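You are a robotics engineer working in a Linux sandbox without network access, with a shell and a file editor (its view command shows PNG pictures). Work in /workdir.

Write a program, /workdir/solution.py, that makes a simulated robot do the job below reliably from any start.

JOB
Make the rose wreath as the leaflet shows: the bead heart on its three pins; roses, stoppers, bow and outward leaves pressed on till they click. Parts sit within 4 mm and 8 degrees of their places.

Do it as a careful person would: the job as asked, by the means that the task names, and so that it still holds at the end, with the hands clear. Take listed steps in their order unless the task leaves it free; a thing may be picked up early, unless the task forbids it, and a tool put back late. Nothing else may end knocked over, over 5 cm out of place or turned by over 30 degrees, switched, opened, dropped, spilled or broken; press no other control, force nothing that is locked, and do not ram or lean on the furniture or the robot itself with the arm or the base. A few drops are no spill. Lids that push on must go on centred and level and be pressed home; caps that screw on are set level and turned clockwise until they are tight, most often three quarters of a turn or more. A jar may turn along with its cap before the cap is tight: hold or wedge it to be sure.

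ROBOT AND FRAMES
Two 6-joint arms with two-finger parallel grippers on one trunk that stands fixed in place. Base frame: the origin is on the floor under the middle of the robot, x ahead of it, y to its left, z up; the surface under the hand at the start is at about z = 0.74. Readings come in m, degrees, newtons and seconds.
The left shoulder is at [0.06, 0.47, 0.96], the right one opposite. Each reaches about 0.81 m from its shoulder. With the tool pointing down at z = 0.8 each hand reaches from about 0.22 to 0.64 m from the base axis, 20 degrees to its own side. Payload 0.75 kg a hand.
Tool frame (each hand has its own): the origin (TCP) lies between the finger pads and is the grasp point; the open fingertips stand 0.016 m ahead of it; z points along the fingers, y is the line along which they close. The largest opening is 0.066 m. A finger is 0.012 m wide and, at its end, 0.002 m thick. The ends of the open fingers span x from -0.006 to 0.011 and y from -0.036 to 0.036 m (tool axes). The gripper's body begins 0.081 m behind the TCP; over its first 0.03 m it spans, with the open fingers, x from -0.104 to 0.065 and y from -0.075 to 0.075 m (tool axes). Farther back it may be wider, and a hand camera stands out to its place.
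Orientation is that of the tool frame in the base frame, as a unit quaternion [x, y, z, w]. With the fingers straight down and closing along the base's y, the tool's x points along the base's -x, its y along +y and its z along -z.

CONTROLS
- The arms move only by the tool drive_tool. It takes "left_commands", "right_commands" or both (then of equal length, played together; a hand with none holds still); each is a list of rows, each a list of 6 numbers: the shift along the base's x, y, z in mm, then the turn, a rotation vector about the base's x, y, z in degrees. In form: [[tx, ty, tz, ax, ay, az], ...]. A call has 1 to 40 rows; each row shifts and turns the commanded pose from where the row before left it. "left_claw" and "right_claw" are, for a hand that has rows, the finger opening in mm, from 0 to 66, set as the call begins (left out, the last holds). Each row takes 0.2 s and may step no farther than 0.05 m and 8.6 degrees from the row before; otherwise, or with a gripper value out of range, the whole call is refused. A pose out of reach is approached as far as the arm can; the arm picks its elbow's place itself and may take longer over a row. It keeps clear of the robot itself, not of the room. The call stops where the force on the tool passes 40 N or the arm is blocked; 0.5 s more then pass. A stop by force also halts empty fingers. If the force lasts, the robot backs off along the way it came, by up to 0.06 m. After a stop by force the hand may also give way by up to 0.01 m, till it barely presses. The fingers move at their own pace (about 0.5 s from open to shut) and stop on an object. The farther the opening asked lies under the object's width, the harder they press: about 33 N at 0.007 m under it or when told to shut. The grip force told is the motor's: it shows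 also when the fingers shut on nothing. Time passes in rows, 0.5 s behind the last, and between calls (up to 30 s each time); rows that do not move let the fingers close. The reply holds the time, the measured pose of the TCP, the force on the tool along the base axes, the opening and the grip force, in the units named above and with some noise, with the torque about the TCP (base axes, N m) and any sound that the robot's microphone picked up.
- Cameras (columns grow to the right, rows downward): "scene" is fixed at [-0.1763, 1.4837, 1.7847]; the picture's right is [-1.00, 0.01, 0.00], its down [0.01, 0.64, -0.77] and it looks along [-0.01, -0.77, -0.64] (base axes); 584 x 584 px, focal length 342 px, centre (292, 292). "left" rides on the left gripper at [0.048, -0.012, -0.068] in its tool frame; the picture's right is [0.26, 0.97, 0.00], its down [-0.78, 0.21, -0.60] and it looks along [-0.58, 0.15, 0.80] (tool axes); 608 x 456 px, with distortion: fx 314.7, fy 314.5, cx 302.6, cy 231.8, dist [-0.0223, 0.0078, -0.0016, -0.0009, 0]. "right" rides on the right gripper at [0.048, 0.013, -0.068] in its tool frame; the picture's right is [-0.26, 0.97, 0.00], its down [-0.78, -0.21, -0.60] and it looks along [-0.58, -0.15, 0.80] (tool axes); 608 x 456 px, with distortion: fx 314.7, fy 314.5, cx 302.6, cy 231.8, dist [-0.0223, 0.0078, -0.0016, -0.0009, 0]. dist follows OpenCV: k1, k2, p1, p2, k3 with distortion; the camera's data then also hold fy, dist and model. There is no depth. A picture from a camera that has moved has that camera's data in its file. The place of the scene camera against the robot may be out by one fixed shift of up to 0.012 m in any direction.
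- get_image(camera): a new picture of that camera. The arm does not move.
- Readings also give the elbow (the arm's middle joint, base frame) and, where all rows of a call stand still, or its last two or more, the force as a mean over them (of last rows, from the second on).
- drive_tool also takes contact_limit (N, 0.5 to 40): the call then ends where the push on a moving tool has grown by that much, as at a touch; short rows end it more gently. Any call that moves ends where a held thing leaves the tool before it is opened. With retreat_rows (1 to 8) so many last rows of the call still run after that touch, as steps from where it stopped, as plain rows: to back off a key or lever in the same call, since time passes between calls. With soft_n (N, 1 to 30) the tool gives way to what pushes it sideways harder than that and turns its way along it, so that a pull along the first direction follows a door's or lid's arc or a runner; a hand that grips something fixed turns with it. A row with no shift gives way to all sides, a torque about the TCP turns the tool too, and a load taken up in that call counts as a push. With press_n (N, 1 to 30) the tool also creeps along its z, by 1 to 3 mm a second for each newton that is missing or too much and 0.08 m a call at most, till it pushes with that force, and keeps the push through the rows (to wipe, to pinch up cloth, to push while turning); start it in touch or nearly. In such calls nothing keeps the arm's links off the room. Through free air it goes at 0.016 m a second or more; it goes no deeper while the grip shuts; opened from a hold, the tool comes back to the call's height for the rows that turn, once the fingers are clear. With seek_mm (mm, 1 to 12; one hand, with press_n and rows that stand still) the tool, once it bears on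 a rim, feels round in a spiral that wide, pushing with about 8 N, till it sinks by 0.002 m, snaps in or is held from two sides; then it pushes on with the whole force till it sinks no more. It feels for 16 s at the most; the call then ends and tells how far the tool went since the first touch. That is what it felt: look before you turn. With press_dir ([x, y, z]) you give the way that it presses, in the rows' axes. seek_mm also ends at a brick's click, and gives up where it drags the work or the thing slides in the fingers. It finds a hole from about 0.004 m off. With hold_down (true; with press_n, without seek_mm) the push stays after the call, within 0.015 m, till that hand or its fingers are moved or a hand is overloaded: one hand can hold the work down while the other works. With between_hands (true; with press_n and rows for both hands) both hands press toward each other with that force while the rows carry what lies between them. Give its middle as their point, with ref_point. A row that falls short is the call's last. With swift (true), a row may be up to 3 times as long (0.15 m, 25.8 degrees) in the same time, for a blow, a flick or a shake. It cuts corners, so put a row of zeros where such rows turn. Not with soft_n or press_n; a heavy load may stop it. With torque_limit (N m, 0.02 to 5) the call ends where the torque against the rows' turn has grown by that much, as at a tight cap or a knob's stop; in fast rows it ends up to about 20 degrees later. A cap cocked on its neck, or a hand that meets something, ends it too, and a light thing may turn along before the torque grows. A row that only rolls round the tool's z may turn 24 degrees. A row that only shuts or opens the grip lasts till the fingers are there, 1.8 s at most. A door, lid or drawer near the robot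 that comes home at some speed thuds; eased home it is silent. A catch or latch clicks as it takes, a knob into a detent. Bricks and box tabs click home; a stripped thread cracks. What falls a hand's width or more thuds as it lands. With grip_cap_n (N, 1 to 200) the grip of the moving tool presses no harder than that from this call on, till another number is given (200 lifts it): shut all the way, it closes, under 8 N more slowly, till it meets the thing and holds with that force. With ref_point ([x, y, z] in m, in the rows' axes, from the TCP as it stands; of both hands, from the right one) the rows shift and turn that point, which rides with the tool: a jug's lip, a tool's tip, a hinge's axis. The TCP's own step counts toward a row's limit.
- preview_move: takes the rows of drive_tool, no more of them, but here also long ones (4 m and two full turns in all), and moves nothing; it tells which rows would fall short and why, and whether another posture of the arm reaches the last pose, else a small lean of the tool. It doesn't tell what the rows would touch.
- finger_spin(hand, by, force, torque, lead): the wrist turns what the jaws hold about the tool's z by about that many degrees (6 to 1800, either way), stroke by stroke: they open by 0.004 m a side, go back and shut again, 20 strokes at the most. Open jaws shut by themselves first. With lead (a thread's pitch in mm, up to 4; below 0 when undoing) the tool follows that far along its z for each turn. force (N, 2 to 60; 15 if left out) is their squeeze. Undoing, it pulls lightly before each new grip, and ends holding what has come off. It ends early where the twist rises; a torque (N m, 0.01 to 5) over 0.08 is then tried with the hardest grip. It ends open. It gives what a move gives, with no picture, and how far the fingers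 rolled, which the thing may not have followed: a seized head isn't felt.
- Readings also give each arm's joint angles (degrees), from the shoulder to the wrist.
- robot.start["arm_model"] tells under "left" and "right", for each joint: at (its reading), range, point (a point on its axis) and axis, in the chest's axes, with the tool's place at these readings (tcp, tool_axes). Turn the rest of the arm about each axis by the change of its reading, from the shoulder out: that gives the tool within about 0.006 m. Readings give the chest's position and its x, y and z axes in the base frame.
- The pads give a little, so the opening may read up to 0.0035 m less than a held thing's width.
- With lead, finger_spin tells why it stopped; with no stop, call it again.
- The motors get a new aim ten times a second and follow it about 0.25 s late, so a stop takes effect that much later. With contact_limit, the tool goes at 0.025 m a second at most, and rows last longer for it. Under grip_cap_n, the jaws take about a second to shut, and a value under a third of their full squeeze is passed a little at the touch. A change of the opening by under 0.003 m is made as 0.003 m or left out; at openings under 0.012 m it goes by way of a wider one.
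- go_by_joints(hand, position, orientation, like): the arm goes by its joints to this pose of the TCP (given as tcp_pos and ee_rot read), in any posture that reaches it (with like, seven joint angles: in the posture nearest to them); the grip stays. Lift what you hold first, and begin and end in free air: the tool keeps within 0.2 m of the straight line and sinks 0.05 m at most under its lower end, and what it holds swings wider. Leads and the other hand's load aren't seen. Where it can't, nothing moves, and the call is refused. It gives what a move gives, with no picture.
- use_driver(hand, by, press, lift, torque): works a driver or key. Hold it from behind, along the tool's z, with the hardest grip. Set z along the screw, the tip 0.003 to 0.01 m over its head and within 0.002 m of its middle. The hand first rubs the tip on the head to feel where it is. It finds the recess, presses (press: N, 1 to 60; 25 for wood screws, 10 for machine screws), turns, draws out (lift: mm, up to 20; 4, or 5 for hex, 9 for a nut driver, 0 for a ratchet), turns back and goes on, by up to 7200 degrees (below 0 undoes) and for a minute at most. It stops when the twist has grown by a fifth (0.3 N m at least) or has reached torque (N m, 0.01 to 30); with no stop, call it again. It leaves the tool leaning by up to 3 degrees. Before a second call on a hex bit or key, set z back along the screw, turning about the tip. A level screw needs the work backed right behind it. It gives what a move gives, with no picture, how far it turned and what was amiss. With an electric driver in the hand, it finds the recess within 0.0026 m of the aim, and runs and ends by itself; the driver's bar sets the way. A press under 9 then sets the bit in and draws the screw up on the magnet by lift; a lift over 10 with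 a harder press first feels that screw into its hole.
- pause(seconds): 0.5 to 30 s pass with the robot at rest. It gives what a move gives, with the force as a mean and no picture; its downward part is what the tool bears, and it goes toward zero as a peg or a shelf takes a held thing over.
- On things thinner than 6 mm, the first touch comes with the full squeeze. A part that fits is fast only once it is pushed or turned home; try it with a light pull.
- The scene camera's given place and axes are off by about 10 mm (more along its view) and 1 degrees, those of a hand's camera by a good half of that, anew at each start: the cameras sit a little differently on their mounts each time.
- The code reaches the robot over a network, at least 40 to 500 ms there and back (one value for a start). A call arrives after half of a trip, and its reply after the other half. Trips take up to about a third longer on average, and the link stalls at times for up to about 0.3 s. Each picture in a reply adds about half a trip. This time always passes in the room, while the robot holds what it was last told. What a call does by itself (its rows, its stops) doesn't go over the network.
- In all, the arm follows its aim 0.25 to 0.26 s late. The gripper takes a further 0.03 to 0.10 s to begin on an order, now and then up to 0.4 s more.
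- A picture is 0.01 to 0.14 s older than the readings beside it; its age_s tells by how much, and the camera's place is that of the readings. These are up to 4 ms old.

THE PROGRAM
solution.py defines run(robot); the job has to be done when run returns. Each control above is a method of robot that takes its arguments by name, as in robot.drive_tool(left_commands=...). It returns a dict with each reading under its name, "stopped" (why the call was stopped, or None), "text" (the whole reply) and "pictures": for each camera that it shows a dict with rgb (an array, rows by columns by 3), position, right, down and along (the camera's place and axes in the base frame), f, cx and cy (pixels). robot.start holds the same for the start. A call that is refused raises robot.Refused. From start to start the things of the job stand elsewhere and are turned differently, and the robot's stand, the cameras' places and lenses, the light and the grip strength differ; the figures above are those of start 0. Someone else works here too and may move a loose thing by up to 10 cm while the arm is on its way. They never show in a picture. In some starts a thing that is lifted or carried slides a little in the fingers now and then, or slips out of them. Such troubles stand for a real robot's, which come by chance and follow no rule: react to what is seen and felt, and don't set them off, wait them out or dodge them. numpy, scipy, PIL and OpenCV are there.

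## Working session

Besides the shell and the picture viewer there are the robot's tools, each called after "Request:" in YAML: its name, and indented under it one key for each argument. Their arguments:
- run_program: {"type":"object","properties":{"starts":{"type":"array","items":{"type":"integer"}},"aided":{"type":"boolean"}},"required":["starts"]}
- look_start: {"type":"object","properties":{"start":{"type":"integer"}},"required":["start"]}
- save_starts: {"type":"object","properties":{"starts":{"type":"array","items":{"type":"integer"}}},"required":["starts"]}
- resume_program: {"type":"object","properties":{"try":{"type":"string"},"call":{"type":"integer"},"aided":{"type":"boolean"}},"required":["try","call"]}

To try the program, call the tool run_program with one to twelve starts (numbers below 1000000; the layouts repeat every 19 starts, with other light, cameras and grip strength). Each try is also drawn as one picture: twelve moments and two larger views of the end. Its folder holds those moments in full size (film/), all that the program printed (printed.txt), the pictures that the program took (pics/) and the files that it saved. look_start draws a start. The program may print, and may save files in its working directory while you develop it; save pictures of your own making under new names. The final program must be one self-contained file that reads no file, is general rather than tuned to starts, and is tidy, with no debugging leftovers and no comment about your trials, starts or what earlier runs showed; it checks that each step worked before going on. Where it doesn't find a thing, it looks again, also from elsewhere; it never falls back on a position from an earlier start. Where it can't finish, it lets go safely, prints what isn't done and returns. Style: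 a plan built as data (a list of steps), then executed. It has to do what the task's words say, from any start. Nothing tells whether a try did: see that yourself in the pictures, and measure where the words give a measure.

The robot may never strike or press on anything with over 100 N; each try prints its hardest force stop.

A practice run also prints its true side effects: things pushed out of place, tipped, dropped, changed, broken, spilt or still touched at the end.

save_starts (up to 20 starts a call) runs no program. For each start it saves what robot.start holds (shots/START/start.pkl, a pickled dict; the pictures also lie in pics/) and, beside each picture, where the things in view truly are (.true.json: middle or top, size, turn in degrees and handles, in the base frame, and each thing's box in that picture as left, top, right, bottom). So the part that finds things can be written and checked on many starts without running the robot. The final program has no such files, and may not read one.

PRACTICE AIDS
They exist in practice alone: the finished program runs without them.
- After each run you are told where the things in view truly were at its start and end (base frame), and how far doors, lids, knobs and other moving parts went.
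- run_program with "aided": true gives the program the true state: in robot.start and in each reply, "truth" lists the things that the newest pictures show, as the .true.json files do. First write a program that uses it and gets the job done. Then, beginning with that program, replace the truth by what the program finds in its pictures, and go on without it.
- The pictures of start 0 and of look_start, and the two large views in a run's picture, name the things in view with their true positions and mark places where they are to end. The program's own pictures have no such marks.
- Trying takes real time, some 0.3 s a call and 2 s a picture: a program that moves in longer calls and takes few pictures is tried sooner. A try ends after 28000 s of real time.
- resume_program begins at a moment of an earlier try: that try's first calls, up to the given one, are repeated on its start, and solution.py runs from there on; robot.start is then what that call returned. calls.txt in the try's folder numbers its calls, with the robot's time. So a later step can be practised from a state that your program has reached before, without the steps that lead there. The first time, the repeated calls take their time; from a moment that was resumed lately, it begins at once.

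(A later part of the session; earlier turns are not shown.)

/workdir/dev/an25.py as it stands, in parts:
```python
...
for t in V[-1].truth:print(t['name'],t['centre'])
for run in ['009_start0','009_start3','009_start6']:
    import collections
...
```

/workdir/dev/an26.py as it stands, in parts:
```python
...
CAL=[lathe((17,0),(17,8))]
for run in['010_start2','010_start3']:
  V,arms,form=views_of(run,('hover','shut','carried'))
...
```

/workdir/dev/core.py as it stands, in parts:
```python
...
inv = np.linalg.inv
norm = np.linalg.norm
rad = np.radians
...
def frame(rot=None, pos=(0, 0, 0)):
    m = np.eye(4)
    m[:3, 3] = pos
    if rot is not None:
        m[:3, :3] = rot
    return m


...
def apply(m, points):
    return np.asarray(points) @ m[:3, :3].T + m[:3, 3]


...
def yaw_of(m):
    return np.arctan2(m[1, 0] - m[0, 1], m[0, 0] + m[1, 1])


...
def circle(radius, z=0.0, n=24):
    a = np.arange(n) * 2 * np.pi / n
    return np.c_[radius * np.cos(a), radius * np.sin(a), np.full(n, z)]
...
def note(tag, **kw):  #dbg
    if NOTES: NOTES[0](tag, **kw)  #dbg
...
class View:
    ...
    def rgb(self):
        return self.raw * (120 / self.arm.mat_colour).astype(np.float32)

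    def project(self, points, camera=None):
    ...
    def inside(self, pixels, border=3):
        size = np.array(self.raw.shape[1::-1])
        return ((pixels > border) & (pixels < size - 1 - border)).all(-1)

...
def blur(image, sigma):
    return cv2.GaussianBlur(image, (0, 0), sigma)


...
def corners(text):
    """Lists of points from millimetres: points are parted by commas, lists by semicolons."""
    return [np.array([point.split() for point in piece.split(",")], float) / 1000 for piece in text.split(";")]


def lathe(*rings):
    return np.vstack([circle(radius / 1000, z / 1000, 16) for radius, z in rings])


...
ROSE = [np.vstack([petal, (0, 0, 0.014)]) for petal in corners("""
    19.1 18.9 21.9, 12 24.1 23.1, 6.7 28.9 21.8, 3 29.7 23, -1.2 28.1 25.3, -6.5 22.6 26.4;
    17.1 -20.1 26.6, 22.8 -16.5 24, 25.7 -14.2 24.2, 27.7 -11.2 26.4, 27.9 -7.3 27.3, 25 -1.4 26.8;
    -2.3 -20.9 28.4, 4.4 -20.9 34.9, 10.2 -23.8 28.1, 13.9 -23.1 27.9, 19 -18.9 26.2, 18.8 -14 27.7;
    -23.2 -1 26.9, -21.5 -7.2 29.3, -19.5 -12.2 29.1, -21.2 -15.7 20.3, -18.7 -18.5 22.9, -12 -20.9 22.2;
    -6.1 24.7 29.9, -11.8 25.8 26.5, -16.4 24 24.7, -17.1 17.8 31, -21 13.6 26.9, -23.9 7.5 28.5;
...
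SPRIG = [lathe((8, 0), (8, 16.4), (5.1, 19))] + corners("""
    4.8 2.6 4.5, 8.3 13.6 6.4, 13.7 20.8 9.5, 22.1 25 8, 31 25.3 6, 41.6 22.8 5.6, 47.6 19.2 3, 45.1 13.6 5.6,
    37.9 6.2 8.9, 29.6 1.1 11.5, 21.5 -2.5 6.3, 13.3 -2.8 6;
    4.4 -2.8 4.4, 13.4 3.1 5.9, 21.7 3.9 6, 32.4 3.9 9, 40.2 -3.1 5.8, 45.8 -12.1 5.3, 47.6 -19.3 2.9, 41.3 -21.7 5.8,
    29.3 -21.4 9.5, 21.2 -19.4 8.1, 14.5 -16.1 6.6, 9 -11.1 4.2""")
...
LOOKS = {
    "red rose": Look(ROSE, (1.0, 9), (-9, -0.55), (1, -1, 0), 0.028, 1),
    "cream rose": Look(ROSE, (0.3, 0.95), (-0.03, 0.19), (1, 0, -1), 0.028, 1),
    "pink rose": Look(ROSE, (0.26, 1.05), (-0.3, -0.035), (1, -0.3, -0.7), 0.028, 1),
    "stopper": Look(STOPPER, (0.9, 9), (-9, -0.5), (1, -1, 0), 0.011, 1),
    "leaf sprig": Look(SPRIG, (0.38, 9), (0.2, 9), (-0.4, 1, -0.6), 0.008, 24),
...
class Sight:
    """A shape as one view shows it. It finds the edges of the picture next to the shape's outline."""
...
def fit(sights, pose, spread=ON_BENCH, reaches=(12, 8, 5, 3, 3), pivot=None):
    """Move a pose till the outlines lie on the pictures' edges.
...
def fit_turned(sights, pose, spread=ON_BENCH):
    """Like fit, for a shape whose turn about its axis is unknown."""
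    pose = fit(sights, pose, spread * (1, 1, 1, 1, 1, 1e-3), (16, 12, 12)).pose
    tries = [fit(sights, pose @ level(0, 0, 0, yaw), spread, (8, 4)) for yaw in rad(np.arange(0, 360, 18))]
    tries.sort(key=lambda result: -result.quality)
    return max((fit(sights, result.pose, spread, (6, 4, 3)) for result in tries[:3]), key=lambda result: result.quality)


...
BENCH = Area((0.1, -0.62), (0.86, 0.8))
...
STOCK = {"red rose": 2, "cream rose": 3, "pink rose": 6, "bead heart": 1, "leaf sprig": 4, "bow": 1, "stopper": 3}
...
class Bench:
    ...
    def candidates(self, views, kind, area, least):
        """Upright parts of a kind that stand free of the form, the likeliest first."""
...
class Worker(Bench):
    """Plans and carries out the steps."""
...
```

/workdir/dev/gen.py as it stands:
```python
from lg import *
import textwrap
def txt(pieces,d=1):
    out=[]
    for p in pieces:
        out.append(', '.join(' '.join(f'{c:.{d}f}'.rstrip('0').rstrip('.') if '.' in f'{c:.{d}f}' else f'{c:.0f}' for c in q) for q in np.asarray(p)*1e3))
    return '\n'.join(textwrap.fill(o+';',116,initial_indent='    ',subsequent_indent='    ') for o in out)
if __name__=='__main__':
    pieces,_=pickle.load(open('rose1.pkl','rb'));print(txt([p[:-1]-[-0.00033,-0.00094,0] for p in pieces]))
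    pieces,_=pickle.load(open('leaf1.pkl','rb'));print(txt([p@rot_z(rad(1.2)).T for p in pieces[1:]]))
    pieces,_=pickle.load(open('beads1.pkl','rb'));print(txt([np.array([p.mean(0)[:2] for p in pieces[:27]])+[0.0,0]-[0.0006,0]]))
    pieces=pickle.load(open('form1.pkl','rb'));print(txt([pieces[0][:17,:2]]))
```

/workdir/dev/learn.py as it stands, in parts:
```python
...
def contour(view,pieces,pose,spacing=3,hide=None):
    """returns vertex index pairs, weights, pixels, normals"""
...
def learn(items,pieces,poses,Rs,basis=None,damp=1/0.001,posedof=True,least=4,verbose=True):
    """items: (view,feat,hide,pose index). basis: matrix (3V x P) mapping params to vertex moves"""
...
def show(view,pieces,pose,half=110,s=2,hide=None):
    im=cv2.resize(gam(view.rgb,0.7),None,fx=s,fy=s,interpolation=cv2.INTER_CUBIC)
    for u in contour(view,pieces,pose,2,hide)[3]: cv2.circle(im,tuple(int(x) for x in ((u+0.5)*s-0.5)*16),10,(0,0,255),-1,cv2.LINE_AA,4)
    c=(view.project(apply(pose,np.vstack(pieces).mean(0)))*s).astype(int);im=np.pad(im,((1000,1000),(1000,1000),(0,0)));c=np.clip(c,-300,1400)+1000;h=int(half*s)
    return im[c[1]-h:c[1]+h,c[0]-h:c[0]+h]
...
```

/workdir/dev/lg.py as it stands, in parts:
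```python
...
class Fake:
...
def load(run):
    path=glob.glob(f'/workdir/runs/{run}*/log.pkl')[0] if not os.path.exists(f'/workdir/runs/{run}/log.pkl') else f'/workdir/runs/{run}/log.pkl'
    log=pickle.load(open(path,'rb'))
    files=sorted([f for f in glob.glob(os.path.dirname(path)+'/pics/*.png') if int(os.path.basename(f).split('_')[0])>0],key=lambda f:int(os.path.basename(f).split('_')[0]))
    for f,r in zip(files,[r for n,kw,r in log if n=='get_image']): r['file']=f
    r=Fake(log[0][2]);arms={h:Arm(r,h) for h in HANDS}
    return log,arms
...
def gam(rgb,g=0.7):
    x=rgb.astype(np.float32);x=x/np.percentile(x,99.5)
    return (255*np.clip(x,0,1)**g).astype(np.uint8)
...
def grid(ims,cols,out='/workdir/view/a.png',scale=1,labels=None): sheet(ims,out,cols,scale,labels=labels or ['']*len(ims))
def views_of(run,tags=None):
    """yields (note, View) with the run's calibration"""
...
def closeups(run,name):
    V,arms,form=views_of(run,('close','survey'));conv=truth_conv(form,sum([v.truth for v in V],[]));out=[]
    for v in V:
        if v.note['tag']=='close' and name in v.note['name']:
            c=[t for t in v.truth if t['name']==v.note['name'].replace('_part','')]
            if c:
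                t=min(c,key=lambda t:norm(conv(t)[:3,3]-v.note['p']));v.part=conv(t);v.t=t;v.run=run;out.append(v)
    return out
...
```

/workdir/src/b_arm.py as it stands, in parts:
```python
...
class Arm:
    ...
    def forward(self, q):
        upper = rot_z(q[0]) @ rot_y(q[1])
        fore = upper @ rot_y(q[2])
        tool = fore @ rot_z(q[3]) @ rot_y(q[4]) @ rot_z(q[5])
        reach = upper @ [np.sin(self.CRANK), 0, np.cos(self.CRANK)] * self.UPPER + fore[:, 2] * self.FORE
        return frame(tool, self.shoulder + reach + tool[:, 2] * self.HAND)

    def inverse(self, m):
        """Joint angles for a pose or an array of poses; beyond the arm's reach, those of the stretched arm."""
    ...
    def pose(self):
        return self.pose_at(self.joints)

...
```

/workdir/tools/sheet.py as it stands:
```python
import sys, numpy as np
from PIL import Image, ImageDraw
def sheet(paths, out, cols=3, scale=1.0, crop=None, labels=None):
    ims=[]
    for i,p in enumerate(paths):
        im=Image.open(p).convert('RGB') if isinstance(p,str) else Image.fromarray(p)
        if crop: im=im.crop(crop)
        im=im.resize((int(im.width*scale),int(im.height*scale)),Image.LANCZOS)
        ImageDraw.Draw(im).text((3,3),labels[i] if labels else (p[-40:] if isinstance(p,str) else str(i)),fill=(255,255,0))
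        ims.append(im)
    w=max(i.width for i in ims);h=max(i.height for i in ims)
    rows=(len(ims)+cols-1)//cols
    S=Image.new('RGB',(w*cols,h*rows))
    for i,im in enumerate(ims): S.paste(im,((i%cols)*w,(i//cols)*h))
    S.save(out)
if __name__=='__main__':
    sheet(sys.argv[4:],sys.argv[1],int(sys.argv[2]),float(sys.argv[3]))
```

View /workdir/view/a.png

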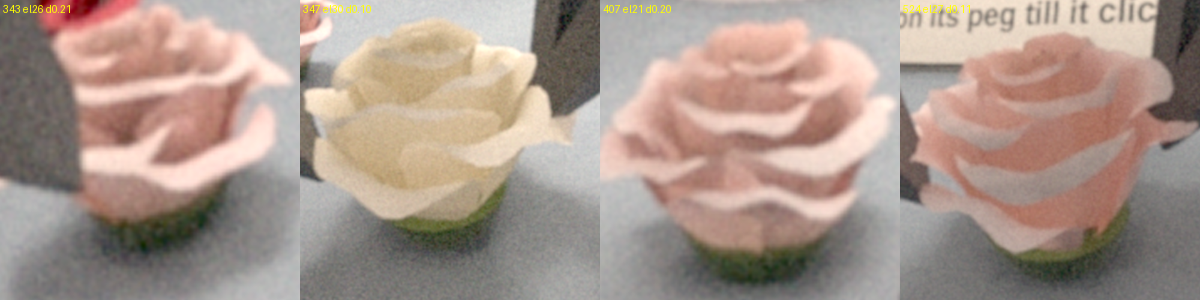

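```bash
cd /workdir/dev; cat > an27.py <<'E'
from learn import *
from scipy.linalg import block_diag
items=[];poses=[];keys={};kinds=[]
def F(v,k): return blur(v.rgb@np.float32(LOOKS[k].mix),0.7)
for run in['009_start3','009_start6']:
    for v in closeups(run,'rose'):
        k=v.t['name'].replace(' silk','');key=(run,*v.t['centre'])
        if key not in keys:
            keys[key]=len(poses);poses.append(fit_turned([Sight(v,ROSE,LOOKS[k].mix)],v.part).pose)
        items.append((v,F(v,k),v.fingers,keys[key]));kinds.append(k)
n0=len(items)
V,arms,form=views_of('010_start2',('hover','shut'))
for v in V:
    k=v.note['kind']
    if v.n<340 or v.n>612: continue
    if v.note['tag']=='hover': p=fit_turned([Sight(v,ROSE,LOOKS[k].mix)],v.note['pose']).pose
    else: p=v.note['pose']
    items.append((v,F(v,k),v.fingers,len(poses)));poses.append(p);kinds.append(k)
pieces=[p.copy() for p in ROSE]
for p in pieces: p[-1]=np.r_[p[:-1,:2].mean(0)*0.3,0.014]
pieces[-1][-1]=(0,0,0.03)
bowl=np.vstack([circle(0.0165,0.012,10),circle(0.021,0.022,10)]);bud=np.vstack([circle(0.008,0.040,6),[(0,0,0.03)]])
pieces+=[bowl,bud]
pieces,poses=learn(items,pieces,poses,[10,8,8,6,6,5,4,4,4,3,3,3,3,3,3,3,3,3,3,3,3,3,3,3,3],damp=1/0.001,verbose=False)
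pickle.dump((pieces,poses),open('rose2.pkl','wb'))
print((pieces[-2]*1e3).round(1).tolist(),(pieces[-1]*1e3).round(1).tolist())
for (v,f,h,k),kind in list(zip(items,kinds))[n0:]:
    a=fit([Sight(v,ROSE,LOOKS[kind].mix)],poses[k]);b=fit([Sight(v,pieces,LOOKS[kind].mix)],poses[k]);print(v.n,v.note['tag'],round(a.quality,2),round(b.quality,2),((b.pose-a.pose)[:2,3]*1e3).round(2))
sel=[i for i in range(n0,len(items)) if items[i][0].note['tag']=='shut']
grid([show(items[i][0],pieces,poses[items[i][3]],125,1.4,items[i][2]) for i in sel[:8]],4)
E
time python3 an27.py
```

```text
[[16.3, -0.7, 11.1], [13.9, 9.6, 12.3], [5.1, 15.7, 12.0], [-5.1, 15.7, 12.0], [-13.2, 9.8, 12.1], [-15.9, -0.3, 11.4], [-12.3, -9.6, 12.8], [-6.4, -14.7, 11.6], [5.1, -14.6, 12.7], [14.3, -9.3, 10.9], [21.0, 0.0, 22.0], [17.5, 12.6, 21.8], [6.5, 20.0, 22.0], [-6.5, 20.0, 22.0], [-17.7, 13.1, 21.6], [-20.3, -0.1, 22.3], [-17.0, -12.3, 22.0], [-6.6, -19.5, 22.3], [6.0, -20.3, 22.4], [16.9, -12.3, 22.0]] [[8.3, 0.3, 41.5], [4.6, 7.0, 41.5], [-4.6, 7.1, 41.6], [-8.2, 0.6, 41.1], [-3.9, -6.8, 39.7], [4.0, -6.9, 40.0], [0.0, 0.0, 30.0]]
343 hover 0.77 0.82 [ 0.04 -0.04]
347 shut 0.32 0.79 [0.41 0.11]
403 hover 0.84 0.88 [ 0.07 -0.02]
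407 shut 0.6 0.77 [ 0.11 -0.18]
421 hover 0.93 0.93 [-0.07 -0.03]
425 shut 0.81 0.84 [-0.09 -0.01]
438 hover 0.92 0.93 [0.07 0.07]
442 shut 0.69 0.77 [ 0.05 -0.03]
466 hover 0.87 0.9 [ 0.06 -0.01]
471 shut 0.6 0.74 [ 0.09 -0.01]
495 hover 0.94 0.94 [ 0.03 -0.06]
499 shut 0.7 0.83 [-0.03  0.17]
520 hover 0.72 0.79 [0.   0.05]
524 shut 0.33 0.63 [-0.13 -0.58]
578 hover 0.91 0.93 [-0.06  0.01]
584 shut 0.84 0.9 [-0.05  0.02]
598 hover 0.93 0.94 [ 0.06 -0.03]
602 shut 0.79 0.83 [ 0.03 -0.07]
612 hover 0.91 0.93 [ 0.05 -0.09]
real	0m9.162s
user	0m11.773s
sys	0m0.216s
```

View /workdir/view/a.png

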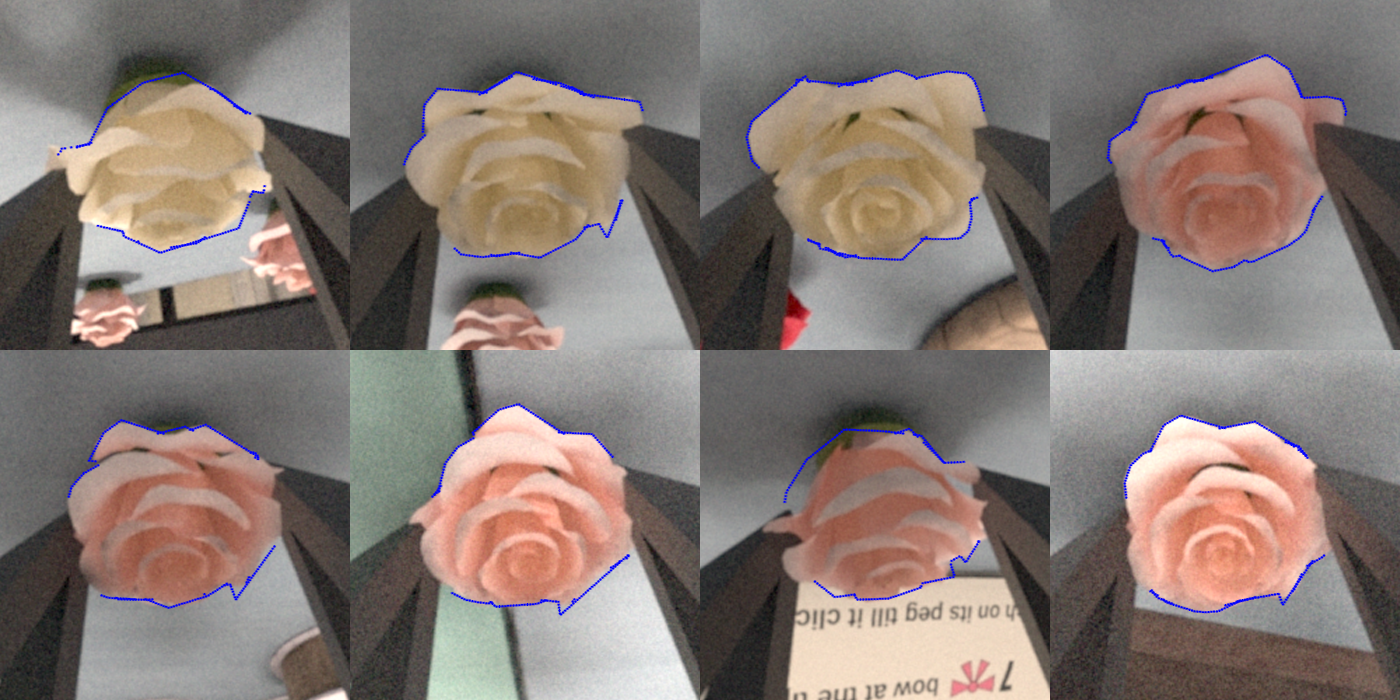

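```bash
cd /workdir/dev; cat > an28.py <<'E'
from learn import *
from scipy.linalg import block_diag
def F(v,k): return blur(v.rgb@np.float32(LOOKS[k].mix),0.7)
data={'bow':([],[]),'stopper':([],[])}
for run in['009_start3','009_start6','010_start2','010_start3']:
    V,arms,form=views_of(run);b=Worker(Fake(load(run)[0][0][2]));b.form=form
    first=[i for i,v in enumerate(V) if v.note.get('tag')=='survey'][0]
    S=V[first:first+8]
    for kind in data:
        found=[]
        for part in b.candidates(S,kind,BENCH,0.68):
            if all(norm(part.pose-p.pose)>0.03 and norm((part.pose-p.pose)[:2,3])>0.03 for p in found) and part.pose[1,3]>-0.3: found.append(part)
        for part in found[:STOCK[kind]]:
            items,poses=data[kind];use=V[:first+8]
            if run=='010_start3': use=use+[v for v in V if v.note.get('tag')=='hover' and v.note['kind']==kind and (kind=='stopper' or v.n<160) and norm((v.note['pose']-part.pose)[:2,3])<0.02]
            n=0
            for v in use:
                u=v.project(apply(part.pose,(0,0,0.01)))
                if v.inside(u,15) and not v.fingers[int(u[1]),int(u[0])] and norm(v.camera[:3,3]-part.pose[:3,3])<0.36:
                    items.append((v,F(v,kind),v.fingers,len(poses)));n+=1
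            poses.append(part.pose);print(run,kind,part.pose[:2,3],n)
for k in data:
    for it in data[k][0]: it[0].arm.robot=None
pickle.dump(data,open('small.pkl','wb'))
E
time python3 an28.py; cat > an29.py <<'E'
from learn import *
from scipy.linalg import block_diag
data=pickle.load(open('small.pkl','rb'))
items,poses=data['stopper']
def basis(V):
    B=np.zeros((48,3,4));u=circle(1,0,16)
    B[:16,:,0]=u;B[16:32,:,0]=u;B[16:32,2,1]=1;B[32:,:,2]=u;B[32:,2,3]=1
    return B.reshape(-1,4)
pieces,poses=learn(items,[lathe((9,0),(9,15),(6,17))],poses,[6,6,4,4,3,3,3,3,3,3],basis,damp=1/0.004,verbose=False)
print(pieces[0][[0,16,32]]*1e3)
o=np.argsort([norm(v.camera[:3,3]-poses[k][:3,3]) for v,f,h,k in items])
ims=[show(items[i][0],pieces,poses[items[i][3]],30,5,items[i][2]) for i in o[:4]]
items,poses=data['bow']
def C(t): return corners(t)
loop,t1,t2=C("""4.5 6 6, -4.5 6 6, 13 41 3, -13 41 3, 13 41 12, -13 41 12, 9 22 12, -9 22 12;
    -5 1 4, -3 6 4, -34 25 3, -35 18 3;-5 -1.5 4, -3 4 4, -35 18 3, -43 10 3""")
pieces=[lathe((8,0),(8,15),(4.5,19))]+[loop,t1,t2]+[p*(1,-1,1) for p in(loop,t1,t2)]
def basis(V):
    B=np.zeros((48,3,4));u=circle(1,0,16)
    B[:16,:,0]=u;B[16:32,:,0]=u;B[16:32,2,1]=1;B[32:,:,2]=u;B[32:,2,3]=1
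    return block_diag(B.reshape(-1,4),np.vstack([np.eye(48),np.diag(np.tile([1,-1,1],16))]))
pieces,poses=learn(items,pieces,poses,[6,6,4,4,3,3,3,3,3,3,3,3,3,3,2,2,2,2,2,2,2],basis,damp=1/0.002,verbose=False)
print(pieces[0][[0,16,32]]*1e3)
from gen import txt
print(txt(pieces[1:4]));print([round(np.degrees(yaw_of(p)),1) for p in poses])
pickle.dump(pieces,open('bow1.pkl','wb'))
o=np.argsort([norm(v.camera[:3,3]-poses[k][:3,3]) for v,f,h,k in items])
ims+=[show(items[i][0],pieces,poses[items[i][3]],norm(items[i][0].camera[:3,3]-poses[items[i][3]][:3,3])**-1*17,norm(items[i][0].camera[:3,3]-poses[items[i][3]][:3,3])*150/17,items[i][2]) for i in o[:8]]
grid(ims,4)
E
python3 an29.py
```

```text
009_start3 bow [ 0.2889 -0.0258] 8
009_start3 stopper [0.55  0.284] 0
009_start3 stopper [0.656 0.336] 0
009_start3 stopper [0.578 0.236] 1
009_start6 bow [ 0.2571 -0.0142] 6
009_start6 stopper [0.532 0.434] 0
009_start6 stopper [0.322 0.394] 0
009_start6 stopper [0.626 0.046] 5
010_start2 bow [ 0.2627 -0.065 ] 7
010_start2 stopper [0.586 0.292] 0
010_start2 stopper [0.408 0.38 ] 0
010_start2 stopper [0.72  0.336] 0
010_start3 bow [ 0.2892 -0.0265] 9
010_start3 stopper [0.552 0.284] 1
010_start3 stopper [0.578 0.238] 2
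010_start3 stopper [0.654 0.336] 0
[[ 8.6457  0.      0.    ]
 [ 8.6457  0.     13.7976]
 [ 6.0662  0.     18.334 ]]
[[ 8.7238  0.      0.    ]
 [ 8.7238  0.     17.9311]
 [ 5.8911  0.     20.7005]]
    3.6 6 9.9, -3.5 5.8 7.9, 8.1 41.9 10.6, -12.3 40.7 5.3, 10.9 40.1 15.5, -15.8 41.3 14.2, 7.2 22.6 13.3, -9.5
    24.2 15.4;
    -5 1 4, -3.1 5.7 3.7, -39.9 30.2 3.5, -35.3 18.8 5.8;
    -5.1 -1.4 5.3, -3 4 4, -36.8 19.4 4.7, -46.3 11.1 2.5;
[np.float64(17.9), np.float64(10.5), np.float64(9.4), np.float64(17.9)]
real	0m18.055s
user	0m17.772s
sys	0m0.536s
```

View /workdir/view/a.png

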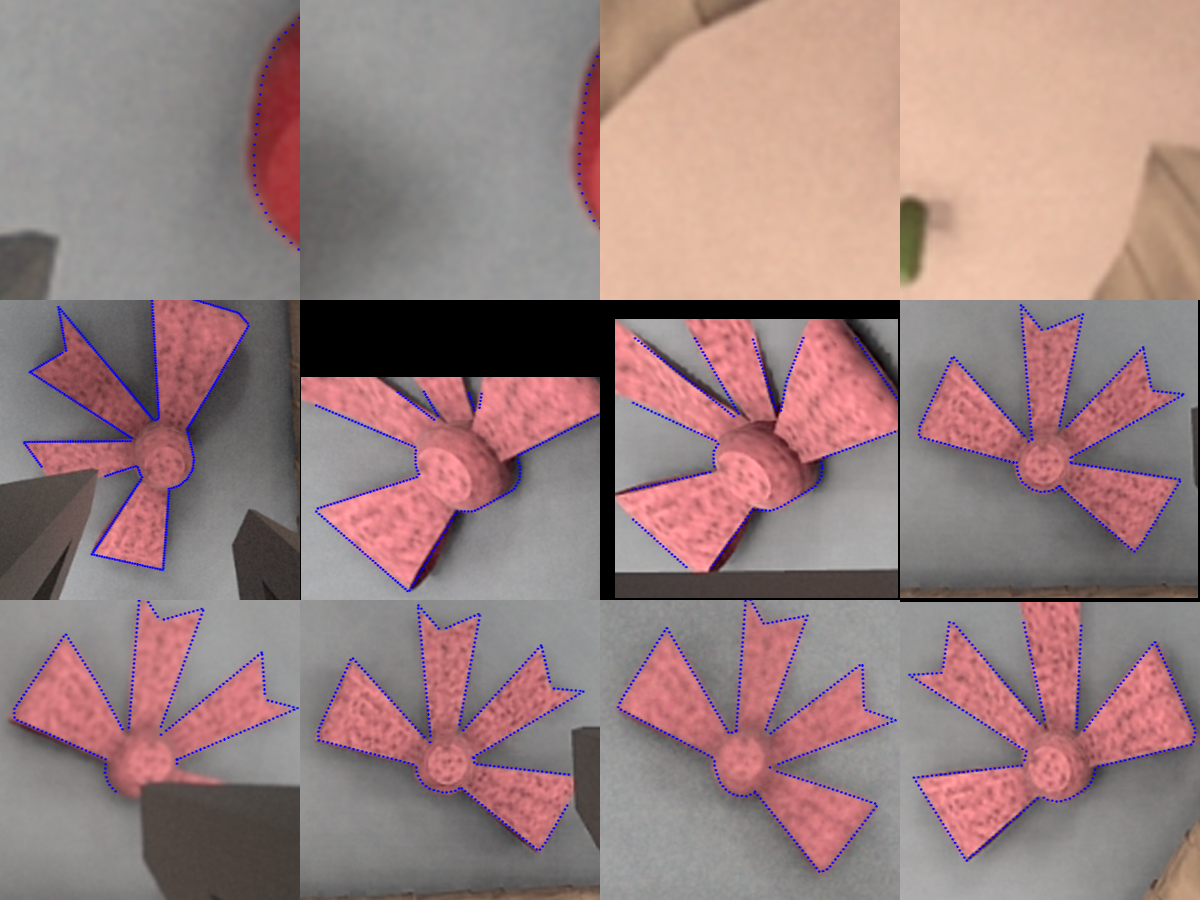

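```bash
cd /workdir/dev; cat > an30.py <<'E'
from learn import *
V,arms,form=views_of('010_start3',('hover','shut','carried','left'))
def zoom(v,pieces,pose,half=45,s=3.3,g=0.6):
    im=cv2.resize(gam(v.rgb,g),None,fx=s,fy=s,interpolation=cv2.INTER_CUBIC)
    for u in contour(v,pieces,pose,3,v.fingers)[3]: cv2.circle(im,tuple(int(x) for x in ((u+0.5)*s-0.5)*16),14,(0,0,255),-1,cv2.LINE_AA,4)
    c=(v.project(apply(pose,(0,0,0.008)))*s).astype(int)+500;h=int(half*s)
    return np.pad(im,((500,500),(500,500),(0,0)))[c[1]-h:c[1]+h,c[0]-h:c[0]+h]
ims=[];lab=[]
vs=[v for v in V if v.note['kind']=='stopper' and v.n<398 and v.note['tag'] in('hover','shut')]
for H,ch,r in[(15,0.5,9),(16,0.5,9),(17,0.5,9),(16,2,9),(17,2,9),(18,3,9),(16,0.5,8.7),(17,2,8.7),(17,1,8.5),(18,2,8.5)]:
    P=[lathe((r,0),(r,H-ch),(r-ch,H))];print(H,ch,r,[round(fit([Sight(v,P,(1,-1,0))],v.note['pose']).quality,2) for v in vs])
P=[lathe((9,0),(9,14),(7,16))]
for v in vs:
    f=fit([Sight(v,P,(1,-1,0))],v.note['pose']);ims.append(zoom(v,P,f.pose));lab.append(f"{v.n} {v.note['tag']} {f.quality:.2f}")
for v in [v for v in V if v.note['kind']=='stopper' and v.note['tag'] in('carried','left')][:4]:
    pose=v.tool@v.note['grip'] if 'grip' in v.note else form@v.note['slot']
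    ims.append(zoom(v,P,pose,60,2.47));lab.append(str(v.n))
def squashed(pieces,grip,s):
    M=inv(grip)@np.diag([1,s,1,1])@grip;M[:3,3]=0
    return [apply(M,p) for p in pieces]
BOW2=pickle.load(open('bow1.pkl','rb'))
for v in V:
    if v.note['tag']=='shut' and v.note['kind'] in('leaf sprig','bow') and v.n<170:
        P=SPRIG if v.note['kind']!='bow' else BOW2;g=inv(v.tool)@v.note['pose'];res=[]
        for s in(0.6,0.64,0.68,0.72,0.76,0.8):
            f=fit([Sight(v,squashed(P,g,s),LOOKS[v.note['kind']].mix)],v.note['pose'],np.array([0.002, 0.002, 0.0004, 0.01, 0.01, 0.06]));res.append((round(f.quality,2),s,f.pose))
        print(v.n,v.opening,[r[:2] for r in res]);q,s,p=max(res,key=lambda r:r[0]);print((inv(v.tool)@p)[:3,3]*1e3);ims.append(zoom(v,squashed(P,g,s),p,150,0.99));lab.append(f'{v.n} {s}')
grid(ims,4,labels=lab)
E
python3 an30.py
```

```text
15 0.5 9 [np.float64(0.81), np.float64(0.91), np.float64(0.78), np.float64(0.89)]
16 0.5 9 [np.float64(0.69), np.float64(0.76), np.float64(0.66), np.float64(0.74)]
17 0.5 9 [np.float64(0.62), np.float64(0.55), np.float64(0.59), np.float64(0.53)]
16 2 9 [np.float64(0.86), np.float64(0.86), np.float64(0.83), np.float64(0.83)]
17 2 9 [np.float64(0.75), np.float64(0.87), np.float64(0.72), np.float64(0.86)]
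18 3 9 [np.float64(0.75), np.float64(0.87), np.float64(0.72), np.float64(0.86)]
16 0.5 8.7 [np.float64(0.83), np.float64(0.9), np.float64(0.83), np.float64(0.9)]
17 2 8.7 [np.float64(0.88), np.float64(0.89), np.float64(0.87), np.float64(0.89)]
17 1 8.5 [np.float64(0.84), np.float64(0.89), np.float64(0.85), np.float64(0.91)]
18 2 8.5 [np.float64(0.84), np.float64(0.89), np.float64(0.85), np.float64(0.91)]
75 0.0108 [(np.float64(0.76), 0.6), (np.float64(0.82), 0.64), (np.float64(0.88), 0.68), (np.float64(0.9), 0.72), (np.float64(0.88), 0.76), (np.float64(0.84), 0.8)]
[ 2.6681  0.2409 22.369 ]
101 0.0108 [(np.float64(0.33), 0.6), (np.float64(0.37), 0.64), (np.float64(0.55), 0.68), (np.float64(0.84), 0.72), (np.float64(0.8), 0.76), (np.float64(0.4), 0.8)]
[-3.4745 -0.0901 19.0682]
120 0.0108 [(np.float64(0.69), 0.6), (np.float64(0.79), 0.64), (np.float64(0.84), 0.68), (np.float64(0.89), 0.72), (np.float64(0.9), 0.76), (np.float64(0.87), 0.8)]
[ 2.1953  0.3293 22.1647]
161 0.0112 [(np.float64(0.59), 0.6), (np.float64(0.78), 0.64), (np.float64(0.76), 0.68), (np.float64(0.7), 0.72), (np.float64(0.57), 0.76), (np.float64(0.37), 0.8)]
[ 1.5183  0.1824 20.8518]
```

View /workdir/view/a.png

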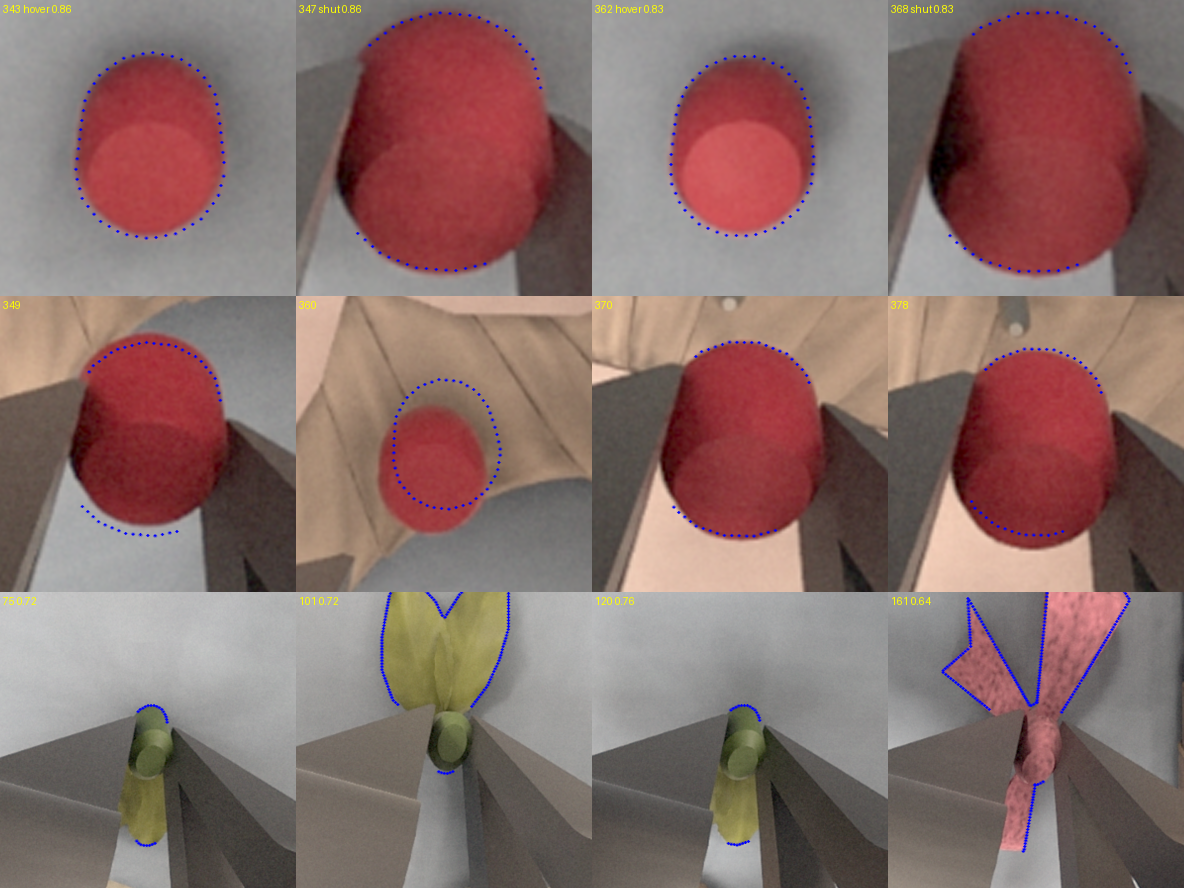

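```bash
cd /workdir/dev; cat > an31.py <<'E'
from lg import *
rows=[]
for run in['010_start2','010_start3']:
    log,arms=load(run)
    cmd={h:a.forward(a.joints) for h,a in arms.items()};prevq={h:a.joints for h,a in arms.items()};lastc={h:a.joints for h,a in arms.items()}
    for n,kw,r in log:
        if n!='drive_tool': continue
        for h,a in arms.items():
            a.reply=r
            if h+'_commands' in kw:
                R=np.array(kw[h+'_commands']);M=cmd[h]
                moving=abs(R).max()>0
                # commanded pose assumed to restart from the previous command
                for row in R: M=frame(cv2.Rodrigues(rad(row[3:]))[0]@M[:3,:3],M[:3,3]+row[:3]/1e3)
                qc=a.inverse(M);q=a.joints
                rows.append((run,h,r['n'],moving,len(R),qc-lastc[h],q-prevq[h],qc-q,np.array(r[h+'_ft_force']),'reach' in str(list(r)),q));cmd[h]=M;lastc[h]=qc
            prevq[h]=a.joints
for x in rows:
    if x[0]=='010_start2' and x[1]=='right' and (349<=x[2]<=381 or 444<=x[2]<=463):
        print(x[2],x[4],'dc',np.degrees(x[5]).round(2),'dq',np.degrees(x[6]).round(2),'c-q',np.degrees(x[7]).round(2))
E
python3 an31.py
```

```text
350 5 dc [  0.29  -6.69  14.97  -0.92 -13.66   1.6 ] dq [ -0.01  -5.26  14.57  -0.5  -13.27   1.28] c-q [ 0.62 -2.01  0.38 -1.95 -0.61  1.66]
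351 4 dc [ 0.26  1.66  0.31 -0.02 -1.73 -0.6 ] dq [ 0.32 -0.06  0.65 -0.05 -1.84 -0.35] c-q [ 0.56 -0.29  0.04 -1.91 -0.51  1.42]
352 7 dc [-0.45  1.45  0.16 -0.09 -1.49  0.76] dq [ 0.    0.77  0.39 -0.19 -1.83  0.48] c-q [ 0.1   0.39 -0.19 -1.82 -0.16  1.7 ]
353 2 dc [ 0.25 -1.25 -0.25 -0.12 -0.27  0.05] dq [-0.07 -0.04  0.11  0.29 -0.21 -0.11] c-q [ 0.43 -0.83 -0.56 -2.23 -0.23  1.87]
354 5 dc [-0.   -2.72 -3.65  0.14  6.35 -0.87] dq [-0.01 -1.84 -3.17 -0.25  5.95 -0.21] c-q [ 0.43 -1.71 -1.05 -1.83  0.18  1.21]
356 5 dc [ 0.26  1.76  3.27 -0.11 -2.96  0.78] dq [ 0.13  0.24  2.25 -0.1  -2.27  0.44] c-q [ 0.57 -0.19 -0.02 -1.84 -0.51  1.55]
357 5 dc [-0.01  1.31  0.18 -0.02 -1.67 -0.55] dq [ 0.01  0.82  1.    0.3  -2.34 -0.7 ] c-q [ 0.55  0.3  -0.85 -2.16  0.16  1.7 ]
358 3 dc [-0.53  0.27 -0.02 -0.05 -0.33  0.88] dq [ 0.01  0.39 -0.07 -0.19 -0.14  0.44] c-q [ 0.02  0.17 -0.8  -2.02 -0.03  2.14]
359 3 dc [-0.08  0.01 -0.01 -0.01 -0.22  0.08] dq [-0.01  0.08 -0.17 -0.   -0.32  0.1 ] c-q [-0.05  0.1  -0.64 -2.03  0.07  2.12]
360 3 dc [-0.07  0.07  0.02  0.01  0.26 -0.01] dq [-0.1  -0.08  0.55  0.21 -0.19  0.06] c-q [-0.01  0.25 -1.18 -2.23  0.52  2.04]
361 5 dc [-0.01  0.75  0.13 -0.02 -1.15 -0.6 ] dq [-0.01  0.32 -0.16  0.03 -0.42 -0.17] c-q [-0.01  0.69 -0.89 -2.28 -0.22  1.62]
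362 2 dc [ 0.2  -0.98 -0.83  0.12  0.72  0.21] dq [-0.02  0.   -0.76 -0.09  0.81  0.  ] c-q [ 0.21 -0.3  -0.95 -2.06 -0.3   1.83]
363 5 dc [ 0.26 -2.77 -2.89  0.05  5.16 -0.59] dq [ 0.03 -1.48 -2.88 -0.45  5.06  0.31] c-q [ 0.44 -1.58 -0.97 -1.56 -0.2   0.92]
365 5 dc [-0.47  1.83  2.68  0.84 -2.34 -0.73] dq [-0.01  0.29  1.45  1.37 -1.89 -1.44] c-q [-0.02 -0.04  0.26 -2.08 -0.65  1.63]
366 6 dc [-0.19  1.45  0.09 -0.07 -1.09  0.78] dq [-0.1   1.08  1.23 -0.45 -1.92  0.77] c-q [-0.11  0.32 -0.88 -1.7   0.17  1.64]
367 3 dc [-0.01 -0.    0.02  0.01 -0.52 -0.68] dq [-0.03  0.34 -0.01  0.03 -0.16 -0.24] c-q [-0.09 -0.02 -0.85 -1.72 -0.18  1.2 ]
368 3 dc [ 0.   -1.32 -0.28 -0.01 -0.29  0.01] dq [-0.15  0.02  0.1   0.37 -0.79 -0.44] c-q [ 0.06 -1.36 -1.23 -2.1   0.32  1.65]
369 3 dc [ 0.52 -0.19 -0.05 -0.02  0.32  0.66] dq [-0.   -0.15 -0.   -0.41  0.18  0.37] c-q [ 0.58 -1.39 -1.28 -1.71  0.46  1.94]
370 5 dc [ 0.19  1.83  0.42 -0.03 -1.02  0.15] dq [ 0.11  0.06  0.22  0.05 -0.77  0.15] c-q [ 0.66  0.38 -1.08 -1.8   0.2   1.95]
371 2 dc [-0.29 -1.19 -0.53 -0.02  0.17 -0.19] dq [-0.02  0.08 -1.08  0.07  0.83  0.02] c-q [ 0.39 -0.9  -0.54 -1.89 -0.46  1.73]
372 5 dc [ 0.35 -2.59 -2.89 -0.14  5.52 -0.59] dq [ 0.15 -2.27 -1.36 -0.1   4.38  0.02] c-q [ 0.59 -1.22 -2.06 -1.93  0.69  1.12]
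374 5 dc [-0.67  2.08  2.98  1.29 -3.44 -1.71] dq [ 0.04  0.7   1.55  1.33 -2.94 -1.99] c-q [-0.12  0.17 -0.63 -1.97  0.2   1.4 ]
375 6 dc [-0.31  1.37  0.16 -0.04 -1.08  0.06] dq [-0.41  1.31  0.13  0.1  -0.86 -0.23] c-q [-0.02  0.22 -0.61 -2.11 -0.02  1.69]
376 3 dc [ 0.5   0.18 -0.   -0.04 -0.35  0.66] dq [ 0.01  0.11  0.13 -0.36 -0.36  0.36] c-q [ 0.47  0.29 -0.74 -1.79 -0.01  1.99]
377 3 dc [ 0.15  0.11  0.01 -0.01 -0.23  0.01] dq [ 0.    0.35 -0.08  0.03  0.08  0.15] c-q [ 0.62  0.05 -0.65 -1.83 -0.31  1.85]
378 3 dc [ 0.14 -1.22 -0.2   0.01 -0.24 -0.59] dq [ 0.11 -0.06  0.2  -0.14 -0.68  0.23] c-q [ 0.65 -1.12 -1.05 -1.67  0.13  1.03]
379 5 dc [ 0.07  1.8   0.33  0.   -0.76 -0.26] dq [-0.    0.14 -0.03  0.37 -0.6  -0.68] c-q [ 0.72  0.54 -0.69 -2.04 -0.03  1.44]
380 2 dc [-0.28 -1.06 -0.72  0.27  0.15 -0.16] dq [ 0.    0.13 -0.4   0.22  0.31 -0.12] c-q [ 0.44 -0.66 -1.01 -1.99 -0.18  1.4 ]
381 2 dc [ 0.    0.14 -0.42  0.23  0.32 -0.13] dq [-0.   -0.14 -0.38  0.08  0.1  -0.1 ] c-q [ 0.45 -0.38 -1.05 -1.83  0.04  1.37]
445 5 dc [ 0.73  0.46  3.59 -0.46 -3.74  1.01] dq [ 0.66  0.08  3.52 -0.42 -3.97  0.39] c-q [ 0.66 -1.17  2.23 -1.15 -2.49  0.89]
446 4 dc [ 0.15  0.96  0.07 -0.01 -1.16  0.02] dq [ 0.2   0.8   0.19  0.03 -1.    0.08] c-q [ 0.61 -1.01  2.11 -1.18 -2.65  0.83]
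447 3 dc [-0.48  0.18  0.03  0.02 -0.4  -0.56] dq [-0.    0.36 -0.06  0.14 -0.19 -0.07] c-q [ 0.14 -1.19  2.2  -1.3  -2.86  0.34]
448 3 dc [-0.1   0.    0.01  0.   -0.2  -0.13] dq [ 0.04  0.37 -0.2  -0.14 -0.5   0.04] c-q [-0.   -1.55  2.41 -1.15 -2.55  0.17]
449 3 dc [-0.09 -1.36 -0.14  0.    0.57 -0.08] dq [-0.08 -0.21  0.12  0.16  0.67 -0.08] c-q [-0.01 -2.7   2.15 -1.31 -2.66  0.17]
450 5 dc [-0.05  1.99  0.22  0.01 -1.23 -0.18] dq [-0.01 -0.05  0.54  0.08 -1.5  -0.4 ] c-q [-0.06 -0.66  1.84 -1.38 -2.39  0.39]
451 2 dc [ 0.25 -1.45 -0.03  0.15 -0.37  0.03] dq [-0.05  0.05 -0.07  0.12  0.02 -0.09] c-q [ 0.25 -2.15  1.88 -1.36 -2.78  0.5 ]
452 5 dc [-0.25 -2.65 -3.71 -0.44  5.95  1.13] dq [-0.08 -1.32 -4.36 -0.28  6.1   0.94] c-q [ 0.08 -3.48  2.52 -1.51 -2.92  0.69]
454 5 dc [-0.01  1.48  4.17  0.46 -3.59 -0.96] dq [-0.03 -0.18  3.17  0.08 -3.18 -0.58] c-q [ 0.1  -1.82  3.52 -1.13 -3.32  0.31]
455 6 dc [ 0.53  1.47  0.12 -0.   -1.04  0.01] dq [ 0.01  0.76  1.4   0.08 -2.04 -0.1 ] c-q [ 0.62 -1.11  2.24 -1.21 -2.32  0.42]
456 3 dc [ 0.09  0.16  0.02  0.   -0.34 -0.09] dq [ 0.14  0.1   0.14 -0.12 -0.24  0.14] c-q [ 0.57 -1.06  2.12 -1.09 -2.42  0.18]
457 6 dc [-0.    1.06  0.08  0.01 -1.12 -0.27] dq [-0.    0.66  0.25  0.03 -1.01 -0.12] c-q [ 0.56 -0.65  1.96 -1.11 -2.53  0.03]
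458 6 dc [ 0.    1.15  0.33  0.02 -1.3   0.03] dq [ 0.04  1.22  0.45 -0.04 -1.42 -0.13] c-q [ 0.53 -0.71  1.83 -1.06 -2.4   0.2 ]
459 5 dc [ 0.01  0.6   0.43 -0.62  0.11 -0.01] dq [-0.01  0.03  0.02  0.01 -0.04 -0.18] c-q [ 0.56 -0.15  2.25 -1.69 -2.25  0.37]
460 5 dc [ 0.01  0.6   0.43 -0.62  0.11 -0.01] dq [ 0.1  -0.11  0.34 -0.24 -0.43 -0.27] c-q [ 0.47  0.55  2.34 -2.07 -1.71  0.64]
461 2 dc [-0.12 -2.25 -0.54  0.89 -0.75 -0.19] dq [ 0.01  0.04 -0.04 -0.   -0.    0.  ] c-q [ 0.35 -1.74  1.84 -1.18 -2.46  0.44]
462 3 dc [0. 0. 0. 0. 0. 0.] dq [-0.    0.03 -0.07 -0.    0.05  0.  ] c-q [ 0.35 -1.77  1.91 -1.18 -2.51  0.44]
463 8 dc [ 0.01 -4.32 -4.13 -0.45  7.41  1.13] dq [-0.06 -2.84 -4.24 -0.2   7.51  0.55] c-q [ 0.42 -3.25  2.01 -1.42 -2.6   1.02]
```

```bash
cd /workdir/dev; cat >> an31.py <<'E'
print()
for run,h in[('010_start2','right'),('010_start3','left')]:
    X=[x for x in rows if x[0]==run and x[1]==h and x[3]]
    # runs of small free moves
    E=np.degrees(np.array([x[7] for x in X]));small=np.array([abs(np.degrees(x[5])).max()<8 and abs(x[8][2])<2.5 for x in X])
    for lag in(1,2,3,4):
        ok=[i for i in range(lag,len(X)) if small[i-lag+1:i+1].all() and abs(X[i-lag][8][2])<2.5]
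        print(run,lag,len(ok),np.sqrt(np.mean((E[ok]-E[np.array(ok)-lag])**2,0)).round(2))
    ok=np.array([i for i in range(1,len(X)) if small[i] and abs(X[i-1][8][2])<2.5])
    D=E[ok]-E[ok-1];print(np.corrcoef(D.T).round(2))
    n=np.array([X[i][4] for i in ok])
    for a,b in[(1,3),(4,4),(5,5),(6,9)]: m=(n>=a)&(n<=b);print(a,b,m.sum(),D[m].std(0).round(2))
E
python3 an31.py | tail -32
```

```text
461 2 dc [-0.12 -2.25 -0.54  0.89 -0.75 -0.19] dq [ 0.01  0.04 -0.04 -0.   -0.    0.  ] c-q [ 0.35 -1.74  1.84 -1.18 -2.46  0.44]
462 3 dc [0. 0. 0. 0. 0. 0.] dq [-0.    0.03 -0.07 -0.    0.05  0.  ] c-q [ 0.35 -1.77  1.91 -1.18 -2.51  0.44]
463 8 dc [ 0.01 -4.32 -4.13 -0.45  7.41  1.13] dq [-0.06 -2.84 -4.24 -0.2   7.51  0.55] c-q [ 0.42 -3.25  2.01 -1.42 -2.6   1.02]

010_start2 1 85 [0.24 0.76 0.52 0.24 0.4  0.43]
010_start2 2 54 [0.37 0.89 0.63 0.24 0.44 0.57]
010_start2 3 32 [0.47 0.99 0.76 0.22 0.5  0.52]
010_start2 4 17 [0.51 1.17 0.93 0.22 0.71 0.39]
[[ 1.    0.18 -0.13 -0.37  0.11  0.49]
 [ 0.18  1.   -0.06 -0.16  0.09  0.2 ]
 [-0.13 -0.06  1.    0.03 -0.6  -0.06]
 [-0.37 -0.16  0.03  1.    0.19 -0.56]
 [ 0.11  0.09 -0.6   0.19  1.    0.02]
 [ 0.49  0.2  -0.06 -0.56  0.02  1.  ]]
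1 3 29 [0.22 0.61 0.28 0.2  0.35 0.38]
4 4 13 [0.34 1.03 0.56 0.31 0.36 0.48]
5 5 23 [0.13 0.78 0.51 0.23 0.36 0.35]
6 9 20 [0.24 0.52 0.51 0.26 0.46 0.5 ]
010_start3 1 71 [0.26 0.78 0.74 0.2  0.53 0.46]
010_start3 2 48 [0.34 0.96 0.77 0.18 0.53 0.57]
010_start3 3 30 [0.35 1.11 0.73 0.19 0.47 0.53]
010_start3 4 16 [0.35 1.14 0.69 0.24 0.44 0.52]
[[ 1.   -0.04  0.14 -0.42 -0.01  0.55]
 [-0.04  1.   -0.42  0.08  0.42 -0.12]
 [ 0.14 -0.42  1.   -0.02 -0.79  0.16]
 [-0.42  0.08 -0.02  1.   -0.09 -0.63]
 [-0.01  0.42 -0.79 -0.09  1.   -0.03]
 [ 0.55 -0.12  0.16 -0.63 -0.03  1.  ]]
1 3 24 [0.22 0.54 0.33 0.14 0.24 0.34]
4 4 1 [0. 0. 0. 0. 0. 0.]
5 5 29 [0.27 0.75 0.67 0.23 0.54 0.53]
6 9 17 [0.27 0.89 1.02 0.22 0.72 0.49]
```

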